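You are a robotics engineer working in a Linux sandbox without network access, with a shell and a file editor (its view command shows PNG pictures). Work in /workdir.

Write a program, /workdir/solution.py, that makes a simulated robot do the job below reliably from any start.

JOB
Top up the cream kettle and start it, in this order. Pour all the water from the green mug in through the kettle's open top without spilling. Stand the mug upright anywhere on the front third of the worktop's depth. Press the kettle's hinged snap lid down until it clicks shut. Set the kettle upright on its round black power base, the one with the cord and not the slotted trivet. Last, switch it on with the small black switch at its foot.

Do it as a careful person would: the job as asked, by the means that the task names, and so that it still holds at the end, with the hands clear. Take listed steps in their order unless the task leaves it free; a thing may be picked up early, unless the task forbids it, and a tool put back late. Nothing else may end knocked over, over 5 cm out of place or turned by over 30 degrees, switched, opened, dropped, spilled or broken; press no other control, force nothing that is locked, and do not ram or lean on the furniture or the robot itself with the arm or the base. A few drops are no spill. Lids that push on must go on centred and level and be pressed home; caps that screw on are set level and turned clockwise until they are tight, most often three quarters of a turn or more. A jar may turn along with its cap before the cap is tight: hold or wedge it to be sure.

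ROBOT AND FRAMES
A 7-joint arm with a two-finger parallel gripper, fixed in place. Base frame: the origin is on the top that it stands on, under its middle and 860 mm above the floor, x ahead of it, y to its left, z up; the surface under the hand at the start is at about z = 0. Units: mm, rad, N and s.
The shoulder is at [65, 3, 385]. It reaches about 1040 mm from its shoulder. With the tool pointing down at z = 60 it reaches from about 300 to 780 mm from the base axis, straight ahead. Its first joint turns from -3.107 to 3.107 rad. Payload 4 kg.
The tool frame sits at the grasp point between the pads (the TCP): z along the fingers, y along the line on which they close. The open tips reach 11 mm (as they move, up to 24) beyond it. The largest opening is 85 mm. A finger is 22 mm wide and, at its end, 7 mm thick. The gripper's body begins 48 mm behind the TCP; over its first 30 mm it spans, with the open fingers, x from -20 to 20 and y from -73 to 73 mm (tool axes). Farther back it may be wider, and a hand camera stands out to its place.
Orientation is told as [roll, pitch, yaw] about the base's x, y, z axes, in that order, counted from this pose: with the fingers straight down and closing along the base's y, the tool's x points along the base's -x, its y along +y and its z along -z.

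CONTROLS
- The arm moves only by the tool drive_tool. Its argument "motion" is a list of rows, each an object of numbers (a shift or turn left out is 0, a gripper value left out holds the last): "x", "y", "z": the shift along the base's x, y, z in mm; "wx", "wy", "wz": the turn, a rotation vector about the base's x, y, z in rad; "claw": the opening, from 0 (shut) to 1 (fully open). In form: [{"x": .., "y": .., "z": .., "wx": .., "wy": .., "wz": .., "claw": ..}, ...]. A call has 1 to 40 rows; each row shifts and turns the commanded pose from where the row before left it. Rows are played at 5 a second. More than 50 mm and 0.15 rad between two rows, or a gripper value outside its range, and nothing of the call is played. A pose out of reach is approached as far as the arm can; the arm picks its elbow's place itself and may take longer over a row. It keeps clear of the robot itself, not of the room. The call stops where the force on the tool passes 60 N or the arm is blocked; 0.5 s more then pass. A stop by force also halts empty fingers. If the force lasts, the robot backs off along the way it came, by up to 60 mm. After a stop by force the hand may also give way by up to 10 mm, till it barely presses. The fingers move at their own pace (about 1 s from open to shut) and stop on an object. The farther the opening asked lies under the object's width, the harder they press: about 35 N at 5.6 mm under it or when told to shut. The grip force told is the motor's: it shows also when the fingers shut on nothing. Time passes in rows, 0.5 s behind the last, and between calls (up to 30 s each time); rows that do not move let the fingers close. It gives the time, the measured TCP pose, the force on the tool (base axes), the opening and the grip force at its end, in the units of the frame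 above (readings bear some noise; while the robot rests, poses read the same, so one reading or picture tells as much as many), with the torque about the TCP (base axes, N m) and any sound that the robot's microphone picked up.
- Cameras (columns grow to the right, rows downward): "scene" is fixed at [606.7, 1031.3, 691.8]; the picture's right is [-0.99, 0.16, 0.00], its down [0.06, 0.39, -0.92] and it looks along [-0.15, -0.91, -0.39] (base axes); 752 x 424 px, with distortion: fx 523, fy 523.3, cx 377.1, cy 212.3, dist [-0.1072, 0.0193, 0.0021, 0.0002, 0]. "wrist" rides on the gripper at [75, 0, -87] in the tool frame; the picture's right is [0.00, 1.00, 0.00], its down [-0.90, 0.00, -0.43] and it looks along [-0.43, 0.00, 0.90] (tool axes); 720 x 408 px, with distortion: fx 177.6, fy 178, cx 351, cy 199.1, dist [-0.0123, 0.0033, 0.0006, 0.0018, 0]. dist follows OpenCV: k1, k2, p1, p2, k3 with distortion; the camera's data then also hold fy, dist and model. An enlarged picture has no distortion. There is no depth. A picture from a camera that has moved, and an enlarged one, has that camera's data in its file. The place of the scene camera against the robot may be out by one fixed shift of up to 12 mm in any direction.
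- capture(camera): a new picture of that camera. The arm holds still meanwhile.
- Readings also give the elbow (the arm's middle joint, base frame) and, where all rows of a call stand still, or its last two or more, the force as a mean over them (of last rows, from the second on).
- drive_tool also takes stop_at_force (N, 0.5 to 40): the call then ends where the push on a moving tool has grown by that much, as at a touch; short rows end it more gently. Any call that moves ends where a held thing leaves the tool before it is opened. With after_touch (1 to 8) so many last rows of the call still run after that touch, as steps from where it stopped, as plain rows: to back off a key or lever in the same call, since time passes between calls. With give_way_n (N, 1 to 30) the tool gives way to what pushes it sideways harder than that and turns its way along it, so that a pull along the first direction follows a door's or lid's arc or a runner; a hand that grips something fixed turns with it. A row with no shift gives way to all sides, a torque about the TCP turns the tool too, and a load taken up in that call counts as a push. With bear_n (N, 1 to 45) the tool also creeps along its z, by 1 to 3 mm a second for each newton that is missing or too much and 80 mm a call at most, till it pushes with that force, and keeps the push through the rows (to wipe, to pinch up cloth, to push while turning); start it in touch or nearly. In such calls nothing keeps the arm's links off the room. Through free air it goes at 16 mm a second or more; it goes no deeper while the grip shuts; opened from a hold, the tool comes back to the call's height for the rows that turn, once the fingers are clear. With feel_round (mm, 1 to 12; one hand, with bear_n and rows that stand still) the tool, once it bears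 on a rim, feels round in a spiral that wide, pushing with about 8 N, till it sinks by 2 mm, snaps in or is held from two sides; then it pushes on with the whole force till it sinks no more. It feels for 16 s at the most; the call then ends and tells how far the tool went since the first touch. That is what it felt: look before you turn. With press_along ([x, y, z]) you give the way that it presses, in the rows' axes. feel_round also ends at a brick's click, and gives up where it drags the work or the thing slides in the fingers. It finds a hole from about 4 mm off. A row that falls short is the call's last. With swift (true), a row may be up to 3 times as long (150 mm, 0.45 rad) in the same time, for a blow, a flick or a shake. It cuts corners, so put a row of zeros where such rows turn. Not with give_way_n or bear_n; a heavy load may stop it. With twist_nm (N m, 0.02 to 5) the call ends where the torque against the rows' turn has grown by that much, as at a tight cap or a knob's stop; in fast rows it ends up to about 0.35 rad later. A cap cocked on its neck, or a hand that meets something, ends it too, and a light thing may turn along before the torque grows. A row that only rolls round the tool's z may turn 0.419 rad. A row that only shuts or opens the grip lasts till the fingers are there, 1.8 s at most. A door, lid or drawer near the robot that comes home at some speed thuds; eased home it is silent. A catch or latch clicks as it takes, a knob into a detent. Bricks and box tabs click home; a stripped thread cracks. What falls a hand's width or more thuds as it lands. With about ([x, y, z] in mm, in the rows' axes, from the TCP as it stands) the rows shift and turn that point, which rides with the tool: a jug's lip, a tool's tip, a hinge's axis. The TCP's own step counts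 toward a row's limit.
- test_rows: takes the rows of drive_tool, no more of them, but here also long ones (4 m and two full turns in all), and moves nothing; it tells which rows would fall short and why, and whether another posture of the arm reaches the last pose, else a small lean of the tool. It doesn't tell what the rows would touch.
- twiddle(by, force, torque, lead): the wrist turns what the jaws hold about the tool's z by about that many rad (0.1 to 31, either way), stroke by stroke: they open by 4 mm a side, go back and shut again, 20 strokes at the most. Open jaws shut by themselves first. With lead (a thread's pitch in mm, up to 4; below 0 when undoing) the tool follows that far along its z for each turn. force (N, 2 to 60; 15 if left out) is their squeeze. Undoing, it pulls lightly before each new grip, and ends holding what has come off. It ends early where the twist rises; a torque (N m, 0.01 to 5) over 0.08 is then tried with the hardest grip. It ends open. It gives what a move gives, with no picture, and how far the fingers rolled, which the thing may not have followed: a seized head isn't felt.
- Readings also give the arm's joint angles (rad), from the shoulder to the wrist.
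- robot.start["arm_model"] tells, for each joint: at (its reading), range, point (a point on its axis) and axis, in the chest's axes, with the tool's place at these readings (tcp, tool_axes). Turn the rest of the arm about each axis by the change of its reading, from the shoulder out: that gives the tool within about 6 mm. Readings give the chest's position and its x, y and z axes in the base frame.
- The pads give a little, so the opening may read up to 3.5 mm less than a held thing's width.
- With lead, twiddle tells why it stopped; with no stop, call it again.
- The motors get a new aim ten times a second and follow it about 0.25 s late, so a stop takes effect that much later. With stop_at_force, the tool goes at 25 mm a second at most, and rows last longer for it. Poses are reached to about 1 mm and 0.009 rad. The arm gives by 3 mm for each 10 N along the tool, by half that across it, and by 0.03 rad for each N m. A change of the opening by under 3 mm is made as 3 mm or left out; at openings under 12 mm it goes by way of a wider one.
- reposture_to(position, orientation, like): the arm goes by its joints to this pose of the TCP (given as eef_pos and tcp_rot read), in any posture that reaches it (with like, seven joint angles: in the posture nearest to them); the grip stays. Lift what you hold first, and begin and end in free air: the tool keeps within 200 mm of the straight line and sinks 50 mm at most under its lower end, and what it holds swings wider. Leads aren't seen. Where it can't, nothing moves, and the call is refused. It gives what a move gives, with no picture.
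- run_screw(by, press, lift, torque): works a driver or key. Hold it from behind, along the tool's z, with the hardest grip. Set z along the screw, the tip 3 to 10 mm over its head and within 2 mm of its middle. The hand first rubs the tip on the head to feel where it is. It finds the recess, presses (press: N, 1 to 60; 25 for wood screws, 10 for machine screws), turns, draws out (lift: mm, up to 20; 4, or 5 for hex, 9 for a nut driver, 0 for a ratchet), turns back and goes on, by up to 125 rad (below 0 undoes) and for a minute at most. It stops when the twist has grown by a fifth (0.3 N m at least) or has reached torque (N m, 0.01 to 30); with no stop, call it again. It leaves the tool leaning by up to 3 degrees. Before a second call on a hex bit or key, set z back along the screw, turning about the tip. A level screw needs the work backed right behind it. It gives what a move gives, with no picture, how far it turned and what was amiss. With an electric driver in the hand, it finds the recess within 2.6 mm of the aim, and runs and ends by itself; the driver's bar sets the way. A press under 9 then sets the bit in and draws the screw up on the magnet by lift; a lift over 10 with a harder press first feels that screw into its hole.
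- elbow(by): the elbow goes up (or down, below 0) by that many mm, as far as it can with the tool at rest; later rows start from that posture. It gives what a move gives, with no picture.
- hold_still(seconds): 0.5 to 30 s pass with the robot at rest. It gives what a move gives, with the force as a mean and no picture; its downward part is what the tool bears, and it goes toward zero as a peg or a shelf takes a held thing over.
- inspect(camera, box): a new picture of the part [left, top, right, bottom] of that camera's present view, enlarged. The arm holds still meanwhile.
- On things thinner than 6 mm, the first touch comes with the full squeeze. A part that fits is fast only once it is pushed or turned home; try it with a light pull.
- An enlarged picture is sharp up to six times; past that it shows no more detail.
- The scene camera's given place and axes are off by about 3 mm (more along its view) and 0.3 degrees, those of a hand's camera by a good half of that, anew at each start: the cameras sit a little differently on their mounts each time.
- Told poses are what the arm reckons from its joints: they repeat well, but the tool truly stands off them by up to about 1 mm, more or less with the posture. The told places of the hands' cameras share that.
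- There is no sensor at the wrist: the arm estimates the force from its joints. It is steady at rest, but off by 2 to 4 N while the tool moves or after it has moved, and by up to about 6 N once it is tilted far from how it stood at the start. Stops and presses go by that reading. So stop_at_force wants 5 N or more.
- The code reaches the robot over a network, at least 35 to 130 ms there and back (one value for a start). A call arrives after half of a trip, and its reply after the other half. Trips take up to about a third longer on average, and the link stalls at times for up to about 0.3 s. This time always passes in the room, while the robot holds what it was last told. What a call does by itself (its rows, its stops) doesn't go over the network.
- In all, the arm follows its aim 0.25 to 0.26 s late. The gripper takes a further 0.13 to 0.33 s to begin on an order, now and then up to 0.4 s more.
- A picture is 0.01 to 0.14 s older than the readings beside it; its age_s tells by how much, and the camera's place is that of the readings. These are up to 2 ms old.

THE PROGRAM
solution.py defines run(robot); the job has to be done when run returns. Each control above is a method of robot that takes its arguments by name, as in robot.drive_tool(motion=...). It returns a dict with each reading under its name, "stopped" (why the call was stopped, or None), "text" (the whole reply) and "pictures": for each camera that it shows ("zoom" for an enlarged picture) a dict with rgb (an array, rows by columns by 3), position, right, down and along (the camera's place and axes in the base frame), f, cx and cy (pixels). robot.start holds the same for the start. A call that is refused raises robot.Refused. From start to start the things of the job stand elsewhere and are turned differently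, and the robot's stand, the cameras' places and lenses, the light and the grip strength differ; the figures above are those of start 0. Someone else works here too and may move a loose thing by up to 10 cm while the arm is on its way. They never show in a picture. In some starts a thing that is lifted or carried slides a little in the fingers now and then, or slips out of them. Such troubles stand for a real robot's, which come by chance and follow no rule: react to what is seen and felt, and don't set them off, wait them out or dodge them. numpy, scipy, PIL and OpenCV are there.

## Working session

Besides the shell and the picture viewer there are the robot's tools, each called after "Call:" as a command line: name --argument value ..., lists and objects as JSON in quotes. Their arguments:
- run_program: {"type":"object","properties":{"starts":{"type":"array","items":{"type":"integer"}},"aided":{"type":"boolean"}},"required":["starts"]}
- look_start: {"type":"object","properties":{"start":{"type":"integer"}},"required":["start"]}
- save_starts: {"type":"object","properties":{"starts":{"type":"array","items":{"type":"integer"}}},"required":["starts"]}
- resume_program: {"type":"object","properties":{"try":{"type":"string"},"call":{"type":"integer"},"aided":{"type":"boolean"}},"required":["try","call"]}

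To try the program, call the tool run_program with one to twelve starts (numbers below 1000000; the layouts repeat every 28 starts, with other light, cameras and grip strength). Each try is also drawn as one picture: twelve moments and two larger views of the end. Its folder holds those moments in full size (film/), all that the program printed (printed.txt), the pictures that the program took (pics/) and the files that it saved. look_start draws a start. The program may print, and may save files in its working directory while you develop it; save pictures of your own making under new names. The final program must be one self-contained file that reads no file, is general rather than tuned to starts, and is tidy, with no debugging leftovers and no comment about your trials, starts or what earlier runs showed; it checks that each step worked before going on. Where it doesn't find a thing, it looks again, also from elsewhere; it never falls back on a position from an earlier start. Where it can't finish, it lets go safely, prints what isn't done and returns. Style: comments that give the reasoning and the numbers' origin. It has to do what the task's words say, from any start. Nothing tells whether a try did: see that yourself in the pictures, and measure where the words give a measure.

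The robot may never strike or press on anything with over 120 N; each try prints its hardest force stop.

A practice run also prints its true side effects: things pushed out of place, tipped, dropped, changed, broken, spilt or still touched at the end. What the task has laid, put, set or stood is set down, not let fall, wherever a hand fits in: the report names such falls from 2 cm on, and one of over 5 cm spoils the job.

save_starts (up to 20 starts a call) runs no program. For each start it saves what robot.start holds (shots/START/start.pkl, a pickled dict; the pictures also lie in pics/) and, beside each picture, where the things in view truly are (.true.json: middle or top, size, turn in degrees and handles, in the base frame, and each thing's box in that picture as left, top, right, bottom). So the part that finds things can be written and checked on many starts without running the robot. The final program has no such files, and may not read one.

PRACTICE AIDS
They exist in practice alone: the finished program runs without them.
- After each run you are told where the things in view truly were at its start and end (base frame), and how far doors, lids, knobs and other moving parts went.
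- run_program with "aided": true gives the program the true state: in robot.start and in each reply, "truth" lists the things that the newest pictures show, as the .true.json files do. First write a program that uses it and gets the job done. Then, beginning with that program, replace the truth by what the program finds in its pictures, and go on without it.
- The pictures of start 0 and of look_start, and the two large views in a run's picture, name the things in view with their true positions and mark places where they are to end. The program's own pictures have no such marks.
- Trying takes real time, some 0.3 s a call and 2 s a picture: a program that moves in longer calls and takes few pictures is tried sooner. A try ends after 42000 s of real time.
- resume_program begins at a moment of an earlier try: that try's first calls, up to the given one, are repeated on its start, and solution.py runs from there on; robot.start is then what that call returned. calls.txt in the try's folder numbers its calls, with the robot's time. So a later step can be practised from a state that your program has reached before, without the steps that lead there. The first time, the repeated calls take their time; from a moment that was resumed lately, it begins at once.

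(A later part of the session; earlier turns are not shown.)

Call:
run_program --starts '[644,650,657,647,648,652,653,655,656,659,660,661]'

```text
start 644: the program ran to its end; ended at 299 s after 164 calls; force stops 0; side effects: none; picture: runs/042_start644/film.png
truly, at the start (base frame, mm): mug middle [357.0, 17.0, 48.0], turned 138.0 degrees; kettle middle [621.0, -1.0, 98.0], turned 155.0 degrees; worktop top [114.0, -32.0, 0.0], turned 180.0 degrees; kettle lid middle [601.0, 8.0, 256.0], turned to 81.9 degrees (shut 0.0, open 82.0); kettle base top [767.0, -496.0, 17.0], turned 180.0 degrees; kettle switch middle [640.0, 97.0, 22.0], turned to -0.0 degrees (shut 0.0, open 14.0)
truly, at the end (base frame, mm): mug middle [256.0, -37.0, 48.0], turned -91.0 degrees; kettle middle [742.0, -511.0, 114.0], turned -159.0 degrees; worktop top [114.0, -32.0, 0.0], turned 180.0 degrees; kettle lid middle [768.0, -502.0, 215.0], turned to -0.0 degrees (shut 0.0, open 82.0); kettle switch middle [685.0, -431.0, 29.0], turned to 14.0 degrees (shut 0.0, open 14.0); aubergine middle [569.0, -350.0, 62.0], turned -168.0 degrees; kettle base middle [767.0, -497.0, 12.0], turned 160.0 degrees; aubergine middle [549.0, -235.0, 63.0], turned 172.0 degrees; kettle base plug middle [600.0, -631.0, 160.0], turned 180.0 degrees; wooden board middle [520.0, -290.0, 11.0], turned -177.0 degrees; kettle base cord middle [625.0, -604.0, 38.0]; trivet middle [470.0, -525.0, 9.0], turned 180.0 degrees; onion middle [395.0, -350.0, 61.0], turned 180.0 degrees; garlic bulb middle [390.0, -240.0, 48.0], turned 180.0 degrees; top wide drawer middle [662.0, -96.0, -128.0], slid to 0.0 (shut 0.0, open 380.0)
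truly, parts that move: kettle lid turns from 0 (shut) to 82 (open) degrees: 81.9 at the start, -0 to 81.9 on the way, -0 at the end; kettle switch turns from 0 (shut) to 14 (open) degrees: -0 at the start, -0 to 14 on the way, 14 at the end; top wide drawer slides from 0 (shut) to 380 (open) mm: 0 at the start, 0 to 0 on the way, 0 at the end; kitchen scale tare button slides from 0 (shut) to 2 (open) mm: -0 at the start, -0 to -0 on the way, -0 at the end
Done.
calls 164 real 1358 cpu 41

start 650: the program ran to its end; ended at 289 s after 141 calls; force stops 0; side effects: none; picture: runs/042_start650/film.png
truly, at the start (base frame, mm): mug middle [370.0, 28.0, 48.0], turned -172.0 degrees; kettle middle [669.0, -26.0, 98.0], turned -161.0 degrees; worktop top [114.0, -32.0, 0.0], turned 180.0 degrees; kettle lid middle [649.0, -33.0, 256.0], turned to 81.9 degrees (shut 0.0, open 82.0); kettle base top [784.0, -538.0, 17.0], turned 102.0 degrees; kettle switch middle [615.0, 57.0, 22.0], turned to -0.0 degrees (shut 0.0, open 14.0); tumbler middle [450.0, -560.0, 626.0], turned 180.0 degrees; mug middle [310.0, -560.0, 628.0], turned 155.0 degrees; onion middle [395.0, -350.0, 61.0], turned 180.0 degrees; garlic bulb middle [390.0, -240.0, 48.0], turned 180.0 degrees; aubergine middle [549.0, -235.0, 63.0], turned 172.0 degrees; aubergine middle [569.0, -350.0, 62.0], turned -168.0 degrees
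truly, at the end (base frame, mm): mug middle [317.0, -34.0, 48.0], turned -103.0 degrees; kettle middle [754.0, -551.0, 114.0], turned -163.0 degrees; worktop top [114.0, -32.0, 0.0], turned 180.0 degrees; kettle lid middle [781.0, -544.0, 215.0], turned to -0.0 degrees (shut 0.0, open 82.0); kettle switch middle [703.0, -465.0, 38.0], turned to 0.0 degrees (shut 0.0, open 14.0); kettle base cord middle [633.0, -548.0, 51.0]; kettle base plug middle [600.0, -631.0, 160.0], turned 180.0 degrees; aubergine middle [569.0, -350.0, 62.0], turned -168.0 degrees; kettle base middle [784.0, -538.0, 12.0], turned 82.0 degrees; trivet middle [470.0, -525.0, 9.0], turned 180.0 degrees; wooden board middle [520.0, -290.0, 11.0], turned -177.0 degrees; aubergine middle [549.0, -235.0, 63.0], turned 172.0 degrees; onion middle [395.0, -350.0, 61.0], turned 180.0 degrees; garlic bulb middle [390.0, -240.0, 48.0], turned 180.0 degrees; serving bowl middle [230.0, -515.0, 38.0], turned 180.0 degrees
truly, parts that move: kettle lid turns from 0 (shut) to 82 (open) degrees: 81.9 at the start, -0 to 81.9 on the way, -0 at the end; kettle switch turns from 0 (shut) to 14 (open) degrees: -0 at the start, -0 to -0 on the way, 0 at the end; kitchen scale tare button slides from 0 (shut) to 2 (open) mm: -0 at the start, -0 to -0 on the way, -0 at the end; top wide drawer slides from 0 (shut) to 380 (open) mm: 0 at the start, 0 to 0 on the way, 0 at the end
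Trying to set the kettle on its base: a move was stopped: stopped in row 32: the arm was blocked; the commanded pose is now the measured one.
Trying to set the kettle on its base: there is no clear way to put the kettle down.
Trying to set the kettle on its base: there is no clear way to put the kettle down.
Trying to set the kettle on its base: there is no clear way to put the kettle down.
Trying to set the kettle on its base: there is no clear way to put the kettle down.
Trying to set the kettle on its base: there is no clear way to put the kettle down.
Trying to set the kettle on its base: there is no clear way to put the kettle down.
Trying to set the kettle on its base: there is no clear way to put the kettle down.
Trying to set the kettle on its base: there is no clear way to put the kettle down.
Trying to set the kettle on its base: there is no clear way to put the kettle down.
Not done: set the kettle on its base; switch it on
calls 141 real 1410 cpu 92

start 657: the program ran to its end; ended at 501 s after 240 calls; force stops 0; side effects: none; picture: runs/042_start657/film.png
truly, at the start (base frame, mm): mug middle [404.0, -25.0, 48.0], turned 145.0 degrees; kettle middle [808.0, -6.0, 98.0], turned -36.0 degrees; worktop top [164.0, -32.0, 0.0], turned 180.0 degrees; kettle lid middle [826.0, -18.0, 256.0], turned to 81.9 degrees (shut 0.0, open 82.0); kettle base top [699.0, -537.0, 17.0], turned 10.0 degrees; kettle switch middle [771.0, -98.0, 22.0], turned to -0.0 degrees (shut 0.0, open 14.0)
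truly, at the end (base frame, mm): mug middle [382.0, -32.0, 48.0], turned -135.0 degrees; kettle middle [713.0, -513.0, 119.0], turned -169.0 degrees; worktop top [164.0, -32.0, 0.0], turned 180.0 degrees; kettle lid middle [746.0, -510.0, 218.0], turned to -0.0 degrees (shut 0.0, open 82.0); aubergine middle [619.0, -350.0, 62.0], turned -168.0 degrees; kettle base plug middle [650.0, -631.0, 160.0], turned 180.0 degrees; kettle base cord middle [683.0, -584.0, 79.0]; trivet middle [458.0, -518.0, 9.0], turned -166.0 degrees; onion middle [445.0, -350.0, 61.0], turned 180.0 degrees; kettle base middle [756.0, -511.0, 12.0], turned -171.0 degrees; wooden board middle [570.0, -290.0, 11.0], turned -177.0 degrees; aubergine middle [599.0, -235.0, 63.0], turned 172.0 degrees; garlic bulb middle [440.0, -240.0, 48.0], turned 180.0 degrees; serving bowl middle [280.0, -515.0, 38.0], turned 180.0 degrees; kitchen scale middle [275.0, -285.0, 9.0], turned 180.0 degrees
truly, parts that move: kettle lid turns from 0 (shut) to 82 (open) degrees: 81.9 at the start, -0 to 81.9 on the way, -0 at the end; kettle switch turns from 0 (shut) to 14 (open) degrees: -0 at the start, -0 to -0 on the way, 0 at the end; top wide drawer slides from 0 (shut) to 380 (open) mm: 0 at the start, 0 to 0 on the way, 0 at the end; kitchen scale tare button slides from 0 (shut) to 2 (open) mm: -0 at the start, -0 to -0 on the way, -0 at the end
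Trying to pour the water: the mug has slid in the fingers.
Trying to pour the water: the mug has slid in the fingers.
Trying to set the kettle on its base: a move fell short.
Trying to set the kettle on its base: there is no clear way to put the kettle down.
Trying to set the kettle on its base: there is no clear way to put the kettle down.
Trying to set the kettle on its base: there is no clear way to put the kettle down.
Trying to set the kettle on its base: there is no clear way to put the kettle down.
Trying to set the kettle on its base: there is no clear way to put the kettle down.
Trying to set the kettle on its base: there is no clear way to put the kettle down.
Trying to set the kettle on its base: there is no clear way to put the kettle down.
Trying to set the kettle on its base: there is no clear way to put the kettle down.
Trying to set the kettle on its base: there is no clear way to put the kettle down.
Not done: set the kettle on its base; switch it on
calls 240 real 1695 cpu 144

start 647: the program ran to its end; ended at 230 s after 125 calls; force stops 0; side effects: none; picture: runs/042_start647/film.png
truly, at the start (base frame, mm): mug middle [308.0, -72.0, 48.0], turned -132.0 degrees; kettle middle [699.0, -8.0, 98.0], turned -176.0 degrees; kettle lid middle [677.0, -10.0, 256.0], turned to 81.9 degrees (shut 0.0, open 82.0); kettle base top [667.0, -496.0, 17.0], turned 180.0 degrees; kettle switch middle [668.0, 86.0, 22.0], turned to -0.0 degrees (shut 0.0, open 14.0); tumbler middle [350.0, -560.0, 626.0], turned 180.0 degrees; mug middle [210.0, -560.0, 628.0], turned 155.0 degrees
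truly, at the end (base frame, mm): mug middle [332.0, -40.0, 48.0], turned -112.0 degrees; kettle middle [641.0, -491.0, 114.0], turned 166.0 degrees; kettle lid middle [668.0, -498.0, 215.0], turned to -0.0 degrees (shut 0.0, open 82.0); kettle switch middle [642.0, -392.0, 29.0], turned to 14.0 degrees (shut 0.0, open 14.0); aubergine middle [469.0, -350.0, 62.0], turned -168.0 degrees; kettle base middle [667.0, -496.0, 12.0], turned 160.0 degrees; aubergine middle [449.0, -235.0, 63.0], turned 172.0 degrees; wooden board middle [420.0, -290.0, 11.0], turned -177.0 degrees; kettle base plug middle [500.0, -631.0, 160.0], turned 180.0 degrees; kettle base cord middle [525.0, -604.0, 38.0]; trivet middle [370.0, -525.0, 9.0], turned 180.0 degrees; onion middle [295.0, -350.0, 61.0], turned 180.0 degrees; garlic bulb middle [290.0, -240.0, 48.0], turned 180.0 degrees; top wide drawer middle [562.0, -96.0, -128.0], slid to 0.0 (shut 0.0, open 380.0)
truly, parts that move: kettle lid turns from 0 (shut) to 82 (open) degrees: 81.9 at the start, -0 to 81.9 on the way, -0 at the end; kettle switch turns from 0 (shut) to 14 (open) degrees: -0 at the start, -0 to 14 on the way, 14 at the end; top wide drawer slides from 0 (shut) to 380 (open) mm: 0 at the start, 0 to 0 on the way, 0 at the end; kitchen scale tare button slides from 0 (shut) to 2 (open) mm: -0 at the start, -0 to -0 on the way, -0 at the end
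Done.
calls 125 real 1236 cpu 30

start 648: the program ran to its end; ended at 313 s after 160 calls; force stops 0; side effects: none; picture: runs/042_start648/film.png
truly, at the start (base frame, mm): mug middle [320.0, -89.0, 48.0], turned 179.0 degrees; kettle middle [557.0, 2.0, 98.0], turned 4.0 degrees; kettle lid middle [579.0, 4.0, 256.0], turned to 81.9 degrees (shut 0.0, open 82.0); kettle base top [717.0, -496.0, 17.0], turned 180.0 degrees; kettle switch middle [589.0, -92.0, 22.0], turned to -0.0 degrees (shut 0.0, open 14.0); tumbler middle [400.0, -560.0, 626.0], turned 180.0 degrees; mug middle [260.0, -560.0, 628.0], turned 155.0 degrees; onion middle [345.0, -350.0, 61.0], turned 180.0 degrees; garlic bulb middle [340.0, -240.0, 48.0], turned 180.0 degrees; aubergine middle [499.0, -235.0, 63.0], turned 172.0 degrees; aubergine middle [519.0, -350.0, 62.0], turned -168.0 degrees
truly, at the end (base frame, mm): mug middle [222.0, -25.0, 48.0], turned -158.0 degrees; kettle middle [691.0, -507.0, 114.0], turned -165.0 degrees; kettle lid middle [718.0, -500.0, 215.0], turned to -0.0 degrees (shut 0.0, open 82.0); kettle switch middle [643.0, -421.0, 29.0], turned to 14.0 degrees (shut 0.0, open 14.0); aubergine middle [519.0, -350.0, 62.0], turned -168.0 degrees; kettle base middle [717.0, -496.0, 12.0], turned 160.0 degrees; aubergine middle [499.0, -235.0, 63.0], turned 172.0 degrees; wooden board middle [470.0, -290.0, 11.0], turned -177.0 degrees; kettle base plug middle [550.0, -631.0, 160.0], turned 180.0 degrees; kettle base cord middle [575.0, -604.0, 38.0]; trivet middle [420.0, -525.0, 9.0], turned 180.0 degrees; onion middle [345.0, -350.0, 61.0], turned 180.0 degrees; garlic bulb middle [340.0, -240.0, 48.0], turned 180.0 degrees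; top wide drawer middle [612.0, -96.0, -128.0], slid to 0.0 (shut 0.0, open 380.0)
truly, parts that move: kettle lid turns from 0 (shut) to 82 (open) degrees: 81.9 at the start, -0 to 81.9 on the way, -0 at the end; kettle switch turns from 0 (shut) to 14 (open) degrees: -0 at the start, -0 to 14 on the way, 14 at the end; kitchen scale tare button slides from 0 (shut) to 2 (open) mm: -0 at the start, -0 to -0 on the way, -0 at the end; top wide drawer slides from 0 (shut) to 380 (open) mm: 0 at the start, 0 to 0 on the way, 0 at the end
Done.
calls 160 real 1343 cpu 59

start 652: the program ran to its end; ended at 296 s after 154 calls; force stops 0; side effects: none; picture: runs/042_start652/film.png
truly, at the start (base frame, mm): mug middle [363.0, -58.0, 48.0], turned 169.0 degrees; kettle middle [793.0, 15.0, 98.0], turned 162.0 degrees; worktop top [114.0, -32.0, 0.0], turned 180.0 degrees; kettle lid middle [772.0, 22.0, 256.0], turned to 81.9 degrees (shut 0.0, open 82.0); kettle base top [767.0, -496.0, 17.0], turned 180.0 degrees; kettle switch middle [800.0, 115.0, 22.0], turned to -0.0 degrees (shut 0.0, open 14.0); mug middle [310.0, -560.0, 628.0], turned 155.0 degrees; tumbler middle [450.0, -560.0, 626.0], turned 180.0 degrees
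truly, at the end (base frame, mm): mug middle [394.0, -33.0, 48.0], turned -136.0 degrees; kettle middle [743.0, -514.0, 114.0], turned -153.0 degrees; worktop top [114.0, -32.0, 0.0], turned 180.0 degrees; kettle lid middle [768.0, -502.0, 215.0], turned to -0.0 degrees (shut 0.0, open 82.0); kettle switch middle [678.0, -440.0, 29.0], turned to 14.0 degrees (shut 0.0, open 14.0); aubergine middle [569.0, -350.0, 62.0], turned -168.0 degrees; kettle base middle [767.0, -496.0, 12.0], turned 160.0 degrees; aubergine middle [549.0, -235.0, 63.0], turned 172.0 degrees; kettle base plug middle [600.0, -631.0, 160.0], turned 180.0 degrees; wooden board middle [520.0, -290.0, 11.0], turned -177.0 degrees; kettle base cord middle [625.0, -604.0, 38.0]; trivet middle [470.0, -525.0, 9.0], turned 180.0 degrees; onion middle [395.0, -350.0, 61.0], turned 180.0 degrees; garlic bulb middle [390.0, -240.0, 48.0], turned 180.0 degrees; top wide drawer middle [662.0, -96.0, -128.0], slid to 0.0 (shut 0.0, open 380.0)
truly, parts that move: kettle lid turns from 0 (shut) to 82 (open) degrees: 81.9 at the start, -0 to 81.9 on the way, -0 at the end; kettle switch turns from 0 (shut) to 14 (open) degrees: -0 at the start, -0 to 14 on the way, 14 at the end; top wide drawer slides from 0 (shut) to 380 (open) mm: 0 at the start, 0 to 0 on the way, 0 at the end; kitchen scale tare button slides from 0 (shut) to 2 (open) mm: -0 at the start, -0 to -0 on the way, -0 at the end
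Done.
calls 154 real 1450 cpu 42

start 653: the program ran to its end; ended at 235 s after 138 calls; force stops 0; side effects: none; picture: runs/042_start653/film.png
truly, at the start (base frame, mm): mug middle [338.0, -34.0, 48.0], turned -164.0 degrees; kettle middle [551.0, -18.0, 98.0], turned -105.0 degrees; worktop top [114.0, -32.0, 0.0], turned 180.0 degrees; kettle lid middle [546.0, -39.0, 256.0], turned to 81.9 degrees (shut 0.0, open 82.0); kettle base top [767.0, -496.0, 17.0], turned 180.0 degrees; kettle switch middle [451.0, -16.0, 22.0], turned to -0.0 degrees (shut 0.0, open 14.0)
truly, at the end (base frame, mm): mug middle [214.0, -25.0, 48.0], turned -179.0 degrees; kettle middle [739.0, -510.0, 114.0], turned -164.0 degrees; worktop top [114.0, -32.0, 0.0], turned 180.0 degrees; kettle lid middle [766.0, -503.0, 215.0], turned to -0.0 degrees (shut 0.0, open 82.0); kettle switch middle [690.0, -425.0, 29.0], turned to 14.0 degrees (shut 0.0, open 14.0); aubergine middle [569.0, -350.0, 62.0], turned -168.0 degrees; kettle base middle [767.0, -497.0, 12.0], turned 160.0 degrees; aubergine middle [549.0, -235.0, 63.0], turned 172.0 degrees; kettle base plug middle [600.0, -631.0, 160.0], turned 180.0 degrees; wooden board middle [520.0, -290.0, 11.0], turned -177.0 degrees; kettle base cord middle [625.0, -604.0, 38.0]; trivet middle [470.0, -525.0, 9.0], turned 180.0 degrees; onion middle [395.0, -350.0, 61.0], turned 180.0 degrees; garlic bulb middle [390.0, -240.0, 48.0], turned 180.0 degrees
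truly, parts that move: kettle lid turns from 0 (shut) to 82 (open) degrees: 81.9 at the start, -0 to 81.9 on the way, -0 at the end; kettle switch turns from 0 (shut) to 14 (open) degrees: -0 at the start, -0 to 14 on the way, 14 at the end; kitchen scale tare button slides from 0 (shut) to 2 (open) mm: -0 at the start, -0 to -0 on the way, -0 at the end; top wide drawer slides from 0 (shut) to 380 (open) mm: 0 at the start, 0 to 0 on the way, 0 at the end
Done.
calls 138 real 1079 cpu 22

start 655: the program ran to its end; ended at 251 s after 140 calls; force stops 0; side effects: none; picture: runs/042_start655/film.png
truly, at the start (base frame, mm): mug middle [373.0, -9.0, 48.0], turned -76.0 degrees; kettle middle [581.0, 8.0, 98.0], turned -111.0 degrees; kettle lid middle [573.0, -13.0, 256.0], turned to 81.9 degrees (shut 0.0, open 82.0); kettle base top [717.0, -496.0, 17.0], turned -180.0 degrees; kettle switch middle [482.0, 21.0, 22.0], turned to -0.0 degrees (shut 0.0, open 14.0)
truly, at the end (base frame, mm): mug middle [232.0, -38.0, 48.0], turned -97.0 degrees; kettle middle [691.0, -507.0, 114.0], turned -164.0 degrees; kettle lid middle [718.0, -500.0, 215.0], turned to -0.0 degrees (shut 0.0, open 82.0); kettle switch middle [643.0, -421.0, 29.0], turned to 14.0 degrees (shut 0.0, open 14.0); aubergine middle [520.0, -350.0, 62.0], turned -168.0 degrees; kettle base middle [717.0, -496.0, 12.0], turned 160.0 degrees; aubergine middle [499.0, -235.0, 63.0], turned 172.0 degrees; wooden board middle [470.0, -290.0, 11.0], turned -177.0 degrees; kettle base plug middle [550.0, -631.0, 160.0], turned -180.0 degrees; kettle base cord middle [575.0, -604.0, 38.0]; trivet middle [420.0, -525.0, 9.0], turned -180.0 degrees; onion middle [345.0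, -350.0, 61.0], turned -180.0 degrees; garlic bulb middle [340.0, -240.0, 48.0], turned -180.0 degrees; top wide drawer middle [612.0, -96.0, -128.0], slid to 0.0 (shut 0.0, open 380.0)
truly, parts that move: kettle lid turns from 0 (shut) to 82 (open) degrees: 81.9 at the start, -0 to 81.9 on the way, -0 at the end; kettle switch turns from 0 (shut) to 14 (open) degrees: -0 at the start, -0 to 14 on the way, 14 at the end; top wide drawer slides from 0 (shut) to 380 (open) mm: 0 at the start, 0 to 0 on the way, 0 at the end; kitchen scale tare button slides from 0 (shut) to 2 (open) mm: -0 at the start, -0 to -0 on the way, -0 at the end
Done.
calls 140 real 1216 cpu 32

start 656: the program ran to its end; ended at 243 s after 135 calls; force stops 0; side effects: none; picture: runs/042_start656/film.png
truly, at the start (base frame, mm): mug middle [297.0, 54.0, 48.0], turned -103.0 degrees; kettle middle [650.0, -21.0, 98.0], turned 164.0 degrees; kettle lid middle [629.0, -16.0, 256.0], turned to 81.9 degrees (shut 0.0, open 82.0); kettle base top [717.0, -496.0, 17.0], turned -180.0 degrees; kettle switch middle [654.0, 78.0, 22.0], turned to -0.0 degrees (shut 0.0, open 14.0)
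truly, at the end (base frame, mm): mug middle [299.0, -36.0, 48.0], turned -101.0 degrees; kettle middle [689.0, -508.0, 114.0], turned -167.0 degrees; kettle lid middle [716.0, -502.0, 215.0], turned to -0.0 degrees (shut 0.0, open 82.0); kettle switch middle [644.0, -421.0, 29.0], turned to 14.0 degrees (shut 0.0, open 14.0); aubergine middle [520.0, -350.0, 62.0], turned -168.0 degrees; kettle base middle [717.0, -496.0, 12.0], turned 160.0 degrees; aubergine middle [499.0, -235.0, 63.0], turned 172.0 degrees; wooden board middle [470.0, -290.0, 11.0], turned -177.0 degrees; kettle base plug middle [550.0, -631.0, 160.0], turned -180.0 degrees; kettle base cord middle [575.0, -604.0, 38.0]; trivet middle [420.0, -525.0, 9.0], turned -180.0 degrees; onion middle [345.0, -350.0, 61.0], turned -180.0 degrees; garlic bulb middle [340.0, -240.0, 48.0], turned -180.0 degrees; top wide drawer middle [612.0, -96.0, -128.0], slid to 0.0 (shut 0.0, open 380.0)
truly, parts that move: kettle lid turns from 0 (shut) to 82 (open) degrees: 81.9 at the start, -0 to 81.9 on the way, -0 at the end; kettle switch turns from 0 (shut) to 14 (open) degrees: -0 at the start, -0 to 14 on the way, 14 at the end; top wide drawer slides from 0 (shut) to 380 (open) mm: 0 at the start, 0 to 0 on the way, 0 at the end; kitchen scale tare button slides from 0 (shut) to 2 (open) mm: -0 at the start, -0 to -0 on the way, -0 at the end
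Done.
calls 135 real 1282 cpu 34

start 659: the program ran to its end; ended at 295 s after 140 calls; force stops 0; side effects: none; picture: runs/042_start659/film.png
truly, at the start (base frame, mm): mug middle [398.0, -1.0, 48.0], turned -101.0 degrees; kettle middle [625.0, -12.0, 98.0], turned -7.0 degrees; worktop top [114.0, -32.0, 0.0], turned 180.0 degrees; kettle lid middle [647.0, -14.0, 256.0], turned to 81.9 degrees (shut 0.0, open 82.0); kettle base top [767.0, -496.0, 17.0], turned 180.0 degrees; kettle switch middle [637.0, -111.0, 22.0], turned to -0.0 degrees (shut 0.0, open 14.0); tumbler middle [450.0, -560.0, 626.0], turned 180.0 degrees; mug middle [310.0, -560.0, 628.0], turned 155.0 degrees; garlic bulb middle [390.0, -240.0, 48.0], turned 180.0 degrees; aubergine middle [549.0, -235.0, 63.0], turned 172.0 degrees
truly, at the end (base frame, mm): mug middle [213.0, -32.0, 48.0], turned -151.0 degrees; kettle middle [744.0, -513.0, 117.0], turned -167.0 degrees; worktop top [114.0, -32.0, 0.0], turned 180.0 degrees; kettle lid middle [768.0, -504.0, 218.0], turned to -0.0 degrees (shut 0.0, open 82.0); kettle switch middle [702.0, -427.0, 36.0], turned to 0.0 degrees (shut 0.0, open 14.0); aubergine middle [569.0, -350.0, 62.0], turned -168.0 degrees; kettle base middle [767.0, -496.0, 12.0], turned 160.0 degrees; aubergine middle [549.0, -235.0, 63.0], turned 172.0 degrees; kettle base plug middle [600.0, -631.0, 160.0], turned 180.0 degrees; wooden board middle [520.0, -290.0, 11.0], turned -177.0 degrees; kettle base cord middle [625.0, -604.0, 38.0]; trivet middle [470.0, -525.0, 9.0], turned 180.0 degrees; onion middle [395.0, -350.0, 61.0], turned 180.0 degrees; garlic bulb middle [390.0, -240.0, 48.0], turned 180.0 degrees; top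 wide drawer middle [662.0, -96.0, -128.0], slid to 0.0 (shut 0.0, open 380.0)
truly, parts that move: kettle lid turns from 0 (shut) to 82 (open) degrees: 81.9 at the start, -0 to 81.9 on the way, -0 at the end; kettle switch turns from 0 (shut) to 14 (open) degrees: -0 at the start, -0 to 14 on the way, 0 at the end; top wide drawer slides from 0 (shut) to 380 (open) mm: 0 at the start, 0 to 0 on the way, 0 at the end; kitchen scale tare button slides from 0 (shut) to 2 (open) mm: -0 at the start, -0 to -0 on the way, -0 at the end
Done.
calls 140 real 1346 cpu 64

start 660: the program ran to its end; ended at 826 s after 443 calls; force stops 0; side effects: none; picture: runs/042_start660/film.png
truly, at the start (base frame, mm): mug middle [305.0, 18.0, 48.0], turned -47.0 degrees; kettle middle [573.0, 8.0, 98.0], turned -7.0 degrees; kettle lid middle [595.0, 6.0, 256.0], turned to 81.9 degrees (shut 0.0, open 82.0); kettle base top [717.0, -496.0, 17.0], turned -180.0 degrees; kettle switch middle [586.0, -90.0, 22.0], turned to -0.0 degrees (shut 0.0, open 14.0); tumbler middle [400.0, -560.0, 626.0], turned 180.0 degrees; mug middle [260.0, -560.0, 628.0], turned 155.0 degrees; onion middle [345.0, -350.0, 61.0], turned -180.0 degrees; garlic bulb middle [340.0, -240.0, 48.0], turned -180.0 degrees
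truly, at the end (base frame, mm): mug middle [248.0, -34.0, 48.0], turned -60.0 degrees; kettle middle [690.0, -500.0, 114.0], turned -175.0 degrees; kettle lid middle [718.0, -497.0, 215.0], turned to -0.0 degrees (shut 0.0, open 82.0); kettle switch middle [658.0, -407.0, 29.0], turned to 14.0 degrees (shut 0.0, open 14.0); aubergine middle [520.0, -350.0, 62.0], turned -168.0 degrees; kettle base middle [717.0, -496.0, 12.0], turned 160.0 degrees; aubergine middle [499.0, -235.0, 63.0], turned 172.0 degrees; wooden board middle [470.0, -290.0, 11.0], turned -177.0 degrees; kettle base plug middle [550.0, -631.0, 160.0], turned -180.0 degrees; kettle base cord middle [575.0, -604.0, 38.0]; trivet middle [420.0, -525.0, 9.0], turned -180.0 degrees; onion middle [345.0, -350.0, 61.0], turned -180.0 degrees; garlic bulb middle [340.0, -240.0, 48.0], turned -180.0 degrees; top wide drawer middle [612.0, -96.0, -128.0], slid to 0.0 (shut 0.0, open 380.0)
truly, parts that move: kettle lid turns from 0 (shut) to 82 (open) degrees: 81.9 at the start, -0 to 81.9 on the way, -0 at the end; kettle switch turns from 0 (shut) to 14 (open) degrees: -0 at the start, -0 to 14 on the way, 14 at the end; kitchen scale tare button slides from 0 (shut) to 2 (open) mm: -0 at the start, -0 to -0 on the way, -0 at the end; top wide drawer slides from 0 (shut) to 380 (open) mm: 0 at the start, 0 to 0 on the way, 0 at the end
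Trying to set the kettle on its base: there is no clear way to reach the base.
Trying to set the kettle on its base: there is no clear way to reach the base.
Trying to set the kettle on its base: there is no clear way to reach the base.
Trying to set the kettle on its base: there is no clear way to reach the base.
Trying to set the kettle on its base: there is no clear way to reach the base.
Trying to set the kettle on its base: there is no clear way to reach the base.
Done.
calls 443 real 2272 cpu 138

start 661: the program ran to its end; ended at 368 s after 193 calls; force stops 0; side effects: none; picture: runs/042_start661/film.png
truly, at the start (base frame, mm): mug middle [426.0, 13.0, 48.0], turned 118.0 degrees; kettle middle [732.0, 41.0, 98.0], turned -178.0 degrees; worktop top [114.0, -32.0, 0.0], turned 180.0 degrees; kettle lid middle [710.0, 40.0, 256.0], turned to 81.9 degrees (shut 0.0, open 82.0); kettle base top [767.0, -496.0, 17.0], turned 180.0 degrees; kettle switch middle [705.0, 137.0, 22.0], turned to -0.0 degrees (shut 0.0, open 14.0)
truly, at the end (base frame, mm): mug middle [372.0, -5.0, 48.0], turned 111.0 degrees; kettle middle [739.0, -509.0, 114.0], turned -166.0 degrees; worktop top [114.0, -32.0, 0.0], turned 180.0 degrees; kettle lid middle [766.0, -503.0, 215.0], turned to -0.0 degrees (shut 0.0, open 82.0); kettle switch middle [693.0, -422.0, 29.0], turned to 14.0 degrees (shut 0.0, open 14.0); aubergine middle [569.0, -350.0, 62.0], turned -168.0 degrees; kettle base middle [767.0, -496.0, 12.0], turned 160.0 degrees; aubergine middle [549.0, -235.0, 63.0], turned 172.0 degrees; wooden board middle [520.0, -290.0, 11.0], turned -177.0 degrees; kettle base plug middle [600.0, -631.0, 160.0], turned 180.0 degrees; kettle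 base cord middle [625.0, -604.0, 38.0]; trivet middle [470.0, -525.0, 9.0], turned 180.0 degrees; onion middle [395.0, -350.0, 61.0], turned 180.0 degrees; garlic bulb middle [390.0, -240.0, 48.0], turned 180.0 degrees; top wide drawer middle [662.0, -96.0, -128.0], slid to 0.0 (shut 0.0, open 380.0)
truly, parts that move: kettle lid turns from 0 (shut) to 82 (open) degrees: 81.9 at the start, -0 to 81.9 on the way, -0 at the end; kettle switch turns from 0 (shut) to 14 (open) degrees: -0 at the start, -0 to 14 on the way, 14 at the end; top wide drawer slides from 0 (shut) to 380 (open) mm: 0 at the start, 0 to 0 on the way, 0 at the end; kitchen scale tare button slides from 0 (shut) to 2 (open) mm: -0 at the start, -0 to -0 on the way, -0 at the end
Trying to set the kettle on its base: a move was stopped: stopped in row 6: the arm was blocked; the commanded pose is now the measured one.
Trying to set the kettle on its base: the kettle is not seen in the hand.
Done.
calls 193 real 1497 cpu 64
```

```bash
cd /workdir && n=$(grep -n "seat_kettle>come_to" runs/042_start659/spy.txt | tail -1 | cut -d: -f1); tail -n +$n runs/042_start659/spy.txt | cut -c1-230; echo ======; n=$(grep -n "seat_kettle>come_to" runs/042_start650/spy.txt | tail -1 | cut -d: -f1); tail -n +$n runs/042_start650/spy.txt | cut -c1-230 | head -34
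```

```text
    LOOK 21 call 104 seat_kettle>come_to>look
    find kettle at [617 -25   0] chg [3 2 0] [0 0 1] ERR - q 0.34 [2270  591] 0.1s lid 0
  105 grasp drive 198.8 [469 -30 153] F [-1  3 -2] w 45.8 0   
  106 grasp drive 202.9 [515 -98 122] F [-2  2 -1] w 45.8 0   
  107 seat_kett drive 204.5 [516 -98 122] F [ 1  3 -1] w 24.1 34   
  108 seat_kett drive 207.7 [515 -99 140] F [  0   4 -16] w 33.2 33   
    LOOK 22 call 110 seat_kettle>check_hold>look
    in_hand kettle at [609 -27   9] chg [-14  25  -3] [5 2 8] ERR - q 0.23 [2754  456] 2.7s tilt 7
  111 seat_kett drive 215.2 [516 -99 272] F [ -2   3 -18] w 36.4 31   
    LOOK 23 call 113 seat_kettle>check_hold>look
    in_hand kettle at [593 -31 128] chg [-8  4 -3] [-2  0  5] ERR - q 0.16 [2862  504] 2.7s tilt 12
    plan plan seat_kettle 1.84 0.0s
  114 seat_kett drive 226.2 [ 659 -551  272] F [ -2   2 -18] w 36.0 30   
    LOOK 24 call 116 seat_kettle>check_hold>look
    in_hand kettle at [ 782 -519  148] chg [  6 -10   1] [-2 -2 -3] ERR - q 0.17 [2934  500] 3.1s tilt 8
    plan plan seat_kettle 1.96 0.1s
  117 seat_kett drive 232.1 [ 657 -553  281] F [ -2   3 -18] w 35.7 29   
  118 seat_kett drive 235.7 [ 659 -552  193] F [ -3   4 -17] w 35.7 30   
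    LOOK 25 call 120 seat_kettle>check_hold>look
    in_hand kettle at [ 777 -525   65] chg [  5 -25  -2] [-5 -1 -6] ERR - q 0.20 [3094  470] 2.4s tilt 5
  121 carry drive 239.9 [ 653 -539  169] F [ -1   2 -18] w 35.3 29   
  122 set_down drive 241.5 [ 656 -538  157] F [ -2   3 -18] w 35.3 29   
  123 seat_kett drive 245.1 [ 656 -538  142] F [ -1   3 -11] w 35.3 28 stopped in row 15: the force on the tool changed by as much   
  124 set_down drive 246.7 [ 656 -538  142] F [-2  2 -7] w 49.3 0   
  125 set_down drive 249.9 [ 656 -533  135] F [-1  2 -3] w 49.7 0   
  126 set_down drive 251.2 [ 655 -533  135] F [-1  2 -2] w 46.5 0   
  127 let_go drive 255.4 [ 636 -452  169] F [ 0  3 -2] w 46.5 0   
    LOOK 26 call 129 run>seat_kettle>look
    find kettle at [ 774 -502   17] chg [-2 -2  0] [0 0 4] ERR - q 0.26 [2370  523] 3.9s lid 0
    plan plan switch_on 0.61 0.1s
  133 come_to drive 267.4 [ 697 -388  172] F [-1  2 -2] w 0.0 28   
    LOOK 27 call 135 switch_on>come_to>look
    find kettle at [ 772 -502   17] chg [-2  0  0] [ 0  0 -2] ERR - q 0.21 [2845  353] 12.5s lid 0
  136 press drive 282.5 [ 690 -420   89] F [-1  2 -1] w 0.0 28   
  137 switch_on drive 289.4 [ 691 -421   52] F [-2  3  2] w 0.0 28 stopped in row 31: the force on the tool changed by as much  click, click, click 
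  138 switch_on drive 291.4 [ 690 -421   88] F [-1  2 -2] w 0.0 28  click 
  139 press drive 292.6 [ 691 -421   89] F [-2  2 -2] w 0.0 28   
  140 retreat drive 294.7 [ 700 -385  172] F [ 0  2 -1] w 0.0 28   
======
    LOOK 23 call 105 seat_kettle>come_to>look
    find kettle at [700 -16   0] chg [-1 -1  0] [0 0 1] ERR - q 0.35 [2220 1012] 0.1s lid 0
  106 grasp drive 197.9 [554  18 142] F [ 0 -1 -2] w 46.4 0   
  107 grasp drive 202.2 [585 -64 123] F [ 0 -1 -1] w 46.4 0   
  108 seat_kett drive 203.6 [585 -64 123] F [ 2 -2 -2] w 24.2 38   
  109 seat_kett drive 207.0 [584 -64 140] F [  0  -1 -15] w 30.8 36   
    LOOK 24 call 111 seat_kettle>check_hold>look
    in_hand kettle at [693 -13  10] chg [-7 28 -1] [4 0 9] ERR - q 0.22 [2400 1053] 2.6s tilt 7
  112 seat_kett drive 214.2 [585 -64 272] F [ -1   0 -17] w 36.3 32   
    LOOK 25 call 114 seat_kettle>check_hold>look
    in_hand kettle at [682 -38 125] chg [  5 -11   0] [-9 -4  5] ERR - q 0.20 [2844  886] 2.7s tilt 21
    plan plan seat_kettle 4.42 0.0s
  115 seat_kett drive 224.8 [ 643 -597  160] F [ -2  -2 -11] w 33.9 25 stopped in row 32: the arm was blocked; the commanded pose i  
    TROUBLE a move was stopped: stopped in row 32: the arm was blocked; the commanded pose is now the measured one
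    LOOK 26 call 117 run>free_hand>look
    in_hand kettle at [ 758 -551   23] chg [10 -1 -1] [-1 -1 -3] ERR - q 0.14 [2790  539] 2.5s tilt 4
    plan plan put_down None 1.4s
    TROUBLE there is no clear way to put the kettle down
    LOOK 27 call 119 run>free_hand>look
    in_hand kettle at [ 755 -551   23] chg [-3  0  0] [0 1 0] ERR - q 0.14 [2724  524] 2.8s tilt 5
    plan plan put_down None 1.3s
    TROUBLE there is no clear way to put the kettle down
    LOOK 28 call 121 run>free_hand>look
    in_hand kettle at [ 756 -550   23] chg [1 1 0] [0 0 0] ERR - q 0.15 [2760  528] 3.0s tilt 4
    plan plan put_down None 1.3s
    TROUBLE there is no clear way to put the kettle down
    LOOK 29 call 123 run>free_hand>look
    in_hand kettle at [ 756 -548   24] chg [0 2 1] [0 0 1] ERR - q 0.15 [2766  532] 2.5s tilt 4
    plan plan put_down None 1.3s
    TROUBLE there is no clear way to put the kettle down
    LOOK 30 call 125 run>free_hand>look
    in_hand kettle at [ 756 -551   23] chg [ 0 -3 -1] [-1  0 -1] ERR - q 0.16 [2730  532] 2.8s tilt 5
    plan plan put_down None 1.2s
    TROUBLE there is no clear way to put the kettle down
```

```bash
cd /workdir && f(){ n=$(grep -n "seat_kettle>come_to" runs/042_start$1/spy.txt | head -1 | cut -d: -f1); tail -n +$((n-2)) runs/042_start$1/spy.txt | grep -v LOOK | cut -c1-170 | head -$2; echo =====; }; f 657 22; f 660 22; f 661 24; grep -h "plan plan seat_k\|plan make_ready seat" runs/042_start6*/spy.txt | awk '{printf "%s:%s ", substr($2,1,1),$4}' | cut -c1-1500
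```

```text
    plan make_ready seat_kettle 0.05 0.1s
    plan make_ready seat_kettle 1.90 0.2s
    find kettle at [695  11   0] chg [0 2 0] [0 0 0] ERR - q 0.35 [2175  875] 0.1s lid 0
  206 grasp drive 400.9 [ 694 -134  166] F [2 0 0] w 46.4 0   
  207 grasp drive 405.1 [761 -95 121] F [3 0 0] w 46.4 0   
  208 seat_kett drive 406.5 [761 -94 122] F [2 2 0] w 24.0 42   
  209 seat_kett drive 409.1 [761 -96 139] F [  4  -1 -12] w 29.6 39   
    in_hand kettle at [694   3  10] chg [-27 -10   1] [ 0  4 10] ERR - q 0.21 [2706  878] 2.6s tilt 9
    watch base at [ 760 -514    0] chg [0 0 0] [0 0 0] ERR - q 0.00 [  0 120] 0.4s
  212 seat_kett drive 416.1 [762 -95 272] F [  2  -1 -16] w 31.6 37   
    in_hand kettle at [701   4 138] chg [ 3  2 -2] [ 2 -5  3] ERR - q 0.23 [2891  904] 2.5s tilt 14
    plan plan seat_kettle 3.31 0.0s
  215 seat_kett drive 427.5 [ 629 -549  270] F [  1  -2 -17] w 31.2 36   
    TROUBLE a move fell short
    in_hand kettle at [ 749 -500  147] chg [-3  0 -4] [ 3  2 -3] ERR - q 0.16 [2919  510] 2.9s tilt 6
    plan plan put_down None 1.9s
    TROUBLE there is no clear way to put the kettle down
    in_hand kettle at [ 751 -500  148] chg [1 0 0] [0 0 0] ERR - q 0.20 [2898  514] 3.1s tilt 7
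    plan plan put_down None 1.9s
    TROUBLE there is no clear way to put the kettle down
    in_hand kettle at [ 750 -500  148] chg [-1  0  0] [0 0 0] ERR - q 0.17 [2928  510] 2.7s tilt 6
    plan plan put_down None 2.0s
=====
    plan make_ready seat_kettle 1.08 0.2s
  85 come_to drive 153.7 [657 -82 155] F [ 2 -1  1] w 46.4 0   
    find kettle at [541  12   0] chg [-2  0  0] [0 0 1] ERR - q 0.31 [2185  617] 0.1s lid 0
  88 grasp drive 155.4 [657 -79 155] F [ 2 -1  2] w 46.4 0   
  89 grasp drive 159.7 [666   5 122] F [ 1 -3  1] w 46.4 0   
  90 seat_kett drive 161.1 [666   6 121] F [1 0 2] w 23.9 41   
  91 seat_kett drive 163.5 [667   5 138] F [  2   0 -10] w 28.8 38   
    in_hand kettle at [542   9  11] chg [-11 -27   2] [-2  3 10] ERR - q 0.20 [2550  498] 3.0s tilt 9
  94 seat_kett drive 170.1 [666   4 273] F [  0   0 -14] w 32.4 34   
    in_hand kettle at [555  24 134] chg [ 7 11 -6] [ 9 -4  3] ERR - q 0.14 [2844  603] 2.4s tilt 20
    plan plan seat_kettle None 0.1s
    TROUBLE there is no clear way to reach the base
    in_hand kettle at [554  23 135] chg [-1 -1  1] [0 0 0] ERR - q 0.14 [2844  598] 2.8s tilt 20
    plan plan put_down 0.42 0.2s
  99 put_down drive 178.7 [682  45 258] F [  2   0 -14] w 32.4 35   
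  100 put_down drive 180.7 [727  -4 259] F [  2   0 -15] w 32.8 33   
    in_hand kettle at [600   9 135] chg [1 2 0] [ 0  0 -2] ERR - q 0.15 [2898  650] 2.4s tilt 1
  103 carry drive 185.8 [728  -7 149] F [  2  -1 -14] w 33.1 33   
    in_hand kettle at None chg - ERR - q 0.13 [2862  553] 2.5s tilt None
    TROUBLE the kettle is not seen in the hand
  106 set_down drive 191.1 [728  -6 137] F [  4  -2 -12] w 33.1 33   
  107 put_down drive 194.7 [729  -7 122] F [  2  -1 -12] w 33.1 33 stopped in row 15: the force on the tool changed by as much   
=====
    plan make_ready seat_kettle 1.06 0.2s
  87 come_to drive 153.7 [637 116 154] F [2 2 0] w 46.5 0   
    find kettle at [765  41   0] chg [1 0 0] [0 0 1] ERR - q 0.37 [2235  157] 0.1s lid 0
  90 grasp drive 155.3 [636 114 154] F [1 2 2] w 46.5 0   
  91 grasp drive 159.5 [640  30 122] F [1 2 1] w 46.5 0   
  92 seat_kett drive 161.1 [640  29 122] F [0 0 2] w 24.4 36   
  93 seat_kett drive 163.7 [640  31 140] F [  2   3 -12] w 31.3 33   
    in_hand kettle at [763  49  13] chg [ 6 31  2] [ 2 -3 12] ERR - q 0.23 [2730  296] 2.6s tilt 10
  96 seat_kett drive 169.6 [640  28 270] F [  1   2 -14] w 33.6 30   
    in_hand kettle at [751  35 132] chg [-7 -6 -4] [-5  2  0] ERR - q 0.18 [3072  285] 2.8s tilt 16
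    plan plan seat_kettle 2.50 0.0s
  99 seat_kett drive 180.2 [ 662 -564  272] F [  0   2 -14] w 33.6 31   
    in_hand kettle at [ 778 -517  147] chg [ 2 -6  0] [-1  0 -2] ERR - q 0.15 [3006  510] 2.6s tilt 7
    plan plan seat_kettle 3.48 0.1s
  102 seat_kett drive 185.2 [ 628 -560  160] F [  0   0 -13] w 31.3 30 stopped in row 6: the arm was blocked; the commanded pose is  
    TROUBLE a move was stopped: stopped in row 6: the arm was blocked; the commanded pose is now the measured one
    in_hand kettle at None chg - ERR - q 0.13 [2898  468] 2.6s tilt None
    TROUBLE the kettle is not seen in the hand
    plan plan put_down 1.39 0.3s
  105 put_down drive 192.2 [ 619 -552  279] F [  0   2 -15] w 31.5 30   
    in_hand kettle at None chg - ERR - q 0.14 [2892  493] 2.6s tilt None
    TROUBLE the kettle is not seen in the hand
    in_hand kettle at None chg - ERR - q 0.13 [2952  499] 2.8s tilt None
    TROUBLE the kettle is not seen in the hand
=====
m:None m:0.11 m:0.78 m:0.88 p:0.69 p:0.94 m:0.94 p:1.37 p:1.74 m:1.79 m:None m:0.85 m:0.61 m:0.75 p:0.78 p:0.70 m:1.99 m:0.08 m:1.82 m:0.14 m:2.15 m:0.16 m:2.17 m:0.10 m:2.02 m:0.14 m:2.22 m:0.09 m:2.16 m:0.15 m:2.12 m:0.09 m:2.33 m:0.10 m:2.01 m:0.09 m:2.20 m:None m:None p:4.42 m:None m:0.08 m:0.82 m:0.93 p:1.28 p:1.67 m:None m:0.36 m:0.73 m:0.96 p:0.80 p:1.14 m:None m:0.22 m:0.64 m:0.81 p:1.15 p:1.45 m:1.31 m:0.08 m:0.43 m:0.53 p:0.76 p:1.06 m:None m:0.22 m:1.59 m:None m:None m:None m:None m:0.22 m:2.19 m:None m:1.97 m:None m:None m:0.05 m:1.90 p:3.31 m:4.36 m:None m:None m:None m:1.31 m:1.13 m:1.48 p:1.84 p:1.96 m:1.08 p:None m:1.07 p:None m:1.00 p:None m:1.14 m:None p:None m:1.11 m:None p:None m:1.12 m:None p:None m:1.92 m:None m:None m:0.18 m:1.29 m:1.24 p:1.31 p:0.97 m:1.06 p:2.50 p:3.48 m:1.04 p:1.62 p:2.10 
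```

```bash
cd /workdir && cat dev/lk.py; export OMP_NUM_THREADS=1; python3 dev/lk.py view/a.png 042_start659:25 042_start650:25
```

```text
import sys,pickle,cv2,numpy as np
sys.path.insert(0,'/workdir/dev'); from mont import mont
ims=[]
for a in sys.argv[2:]:
    d,n=a.split(':'); L=pickle.load(open(f'/workdir/runs/{d}/look{int(n):02d}.pkl','rb'))
    for c in ('wrist','scene'):
        im=cv2.imdecode(L['pics'][c]['rgb'],1)[...,::-1].copy(); ims.append(im)
mont(ims,sys.argv[1],2,360)
```

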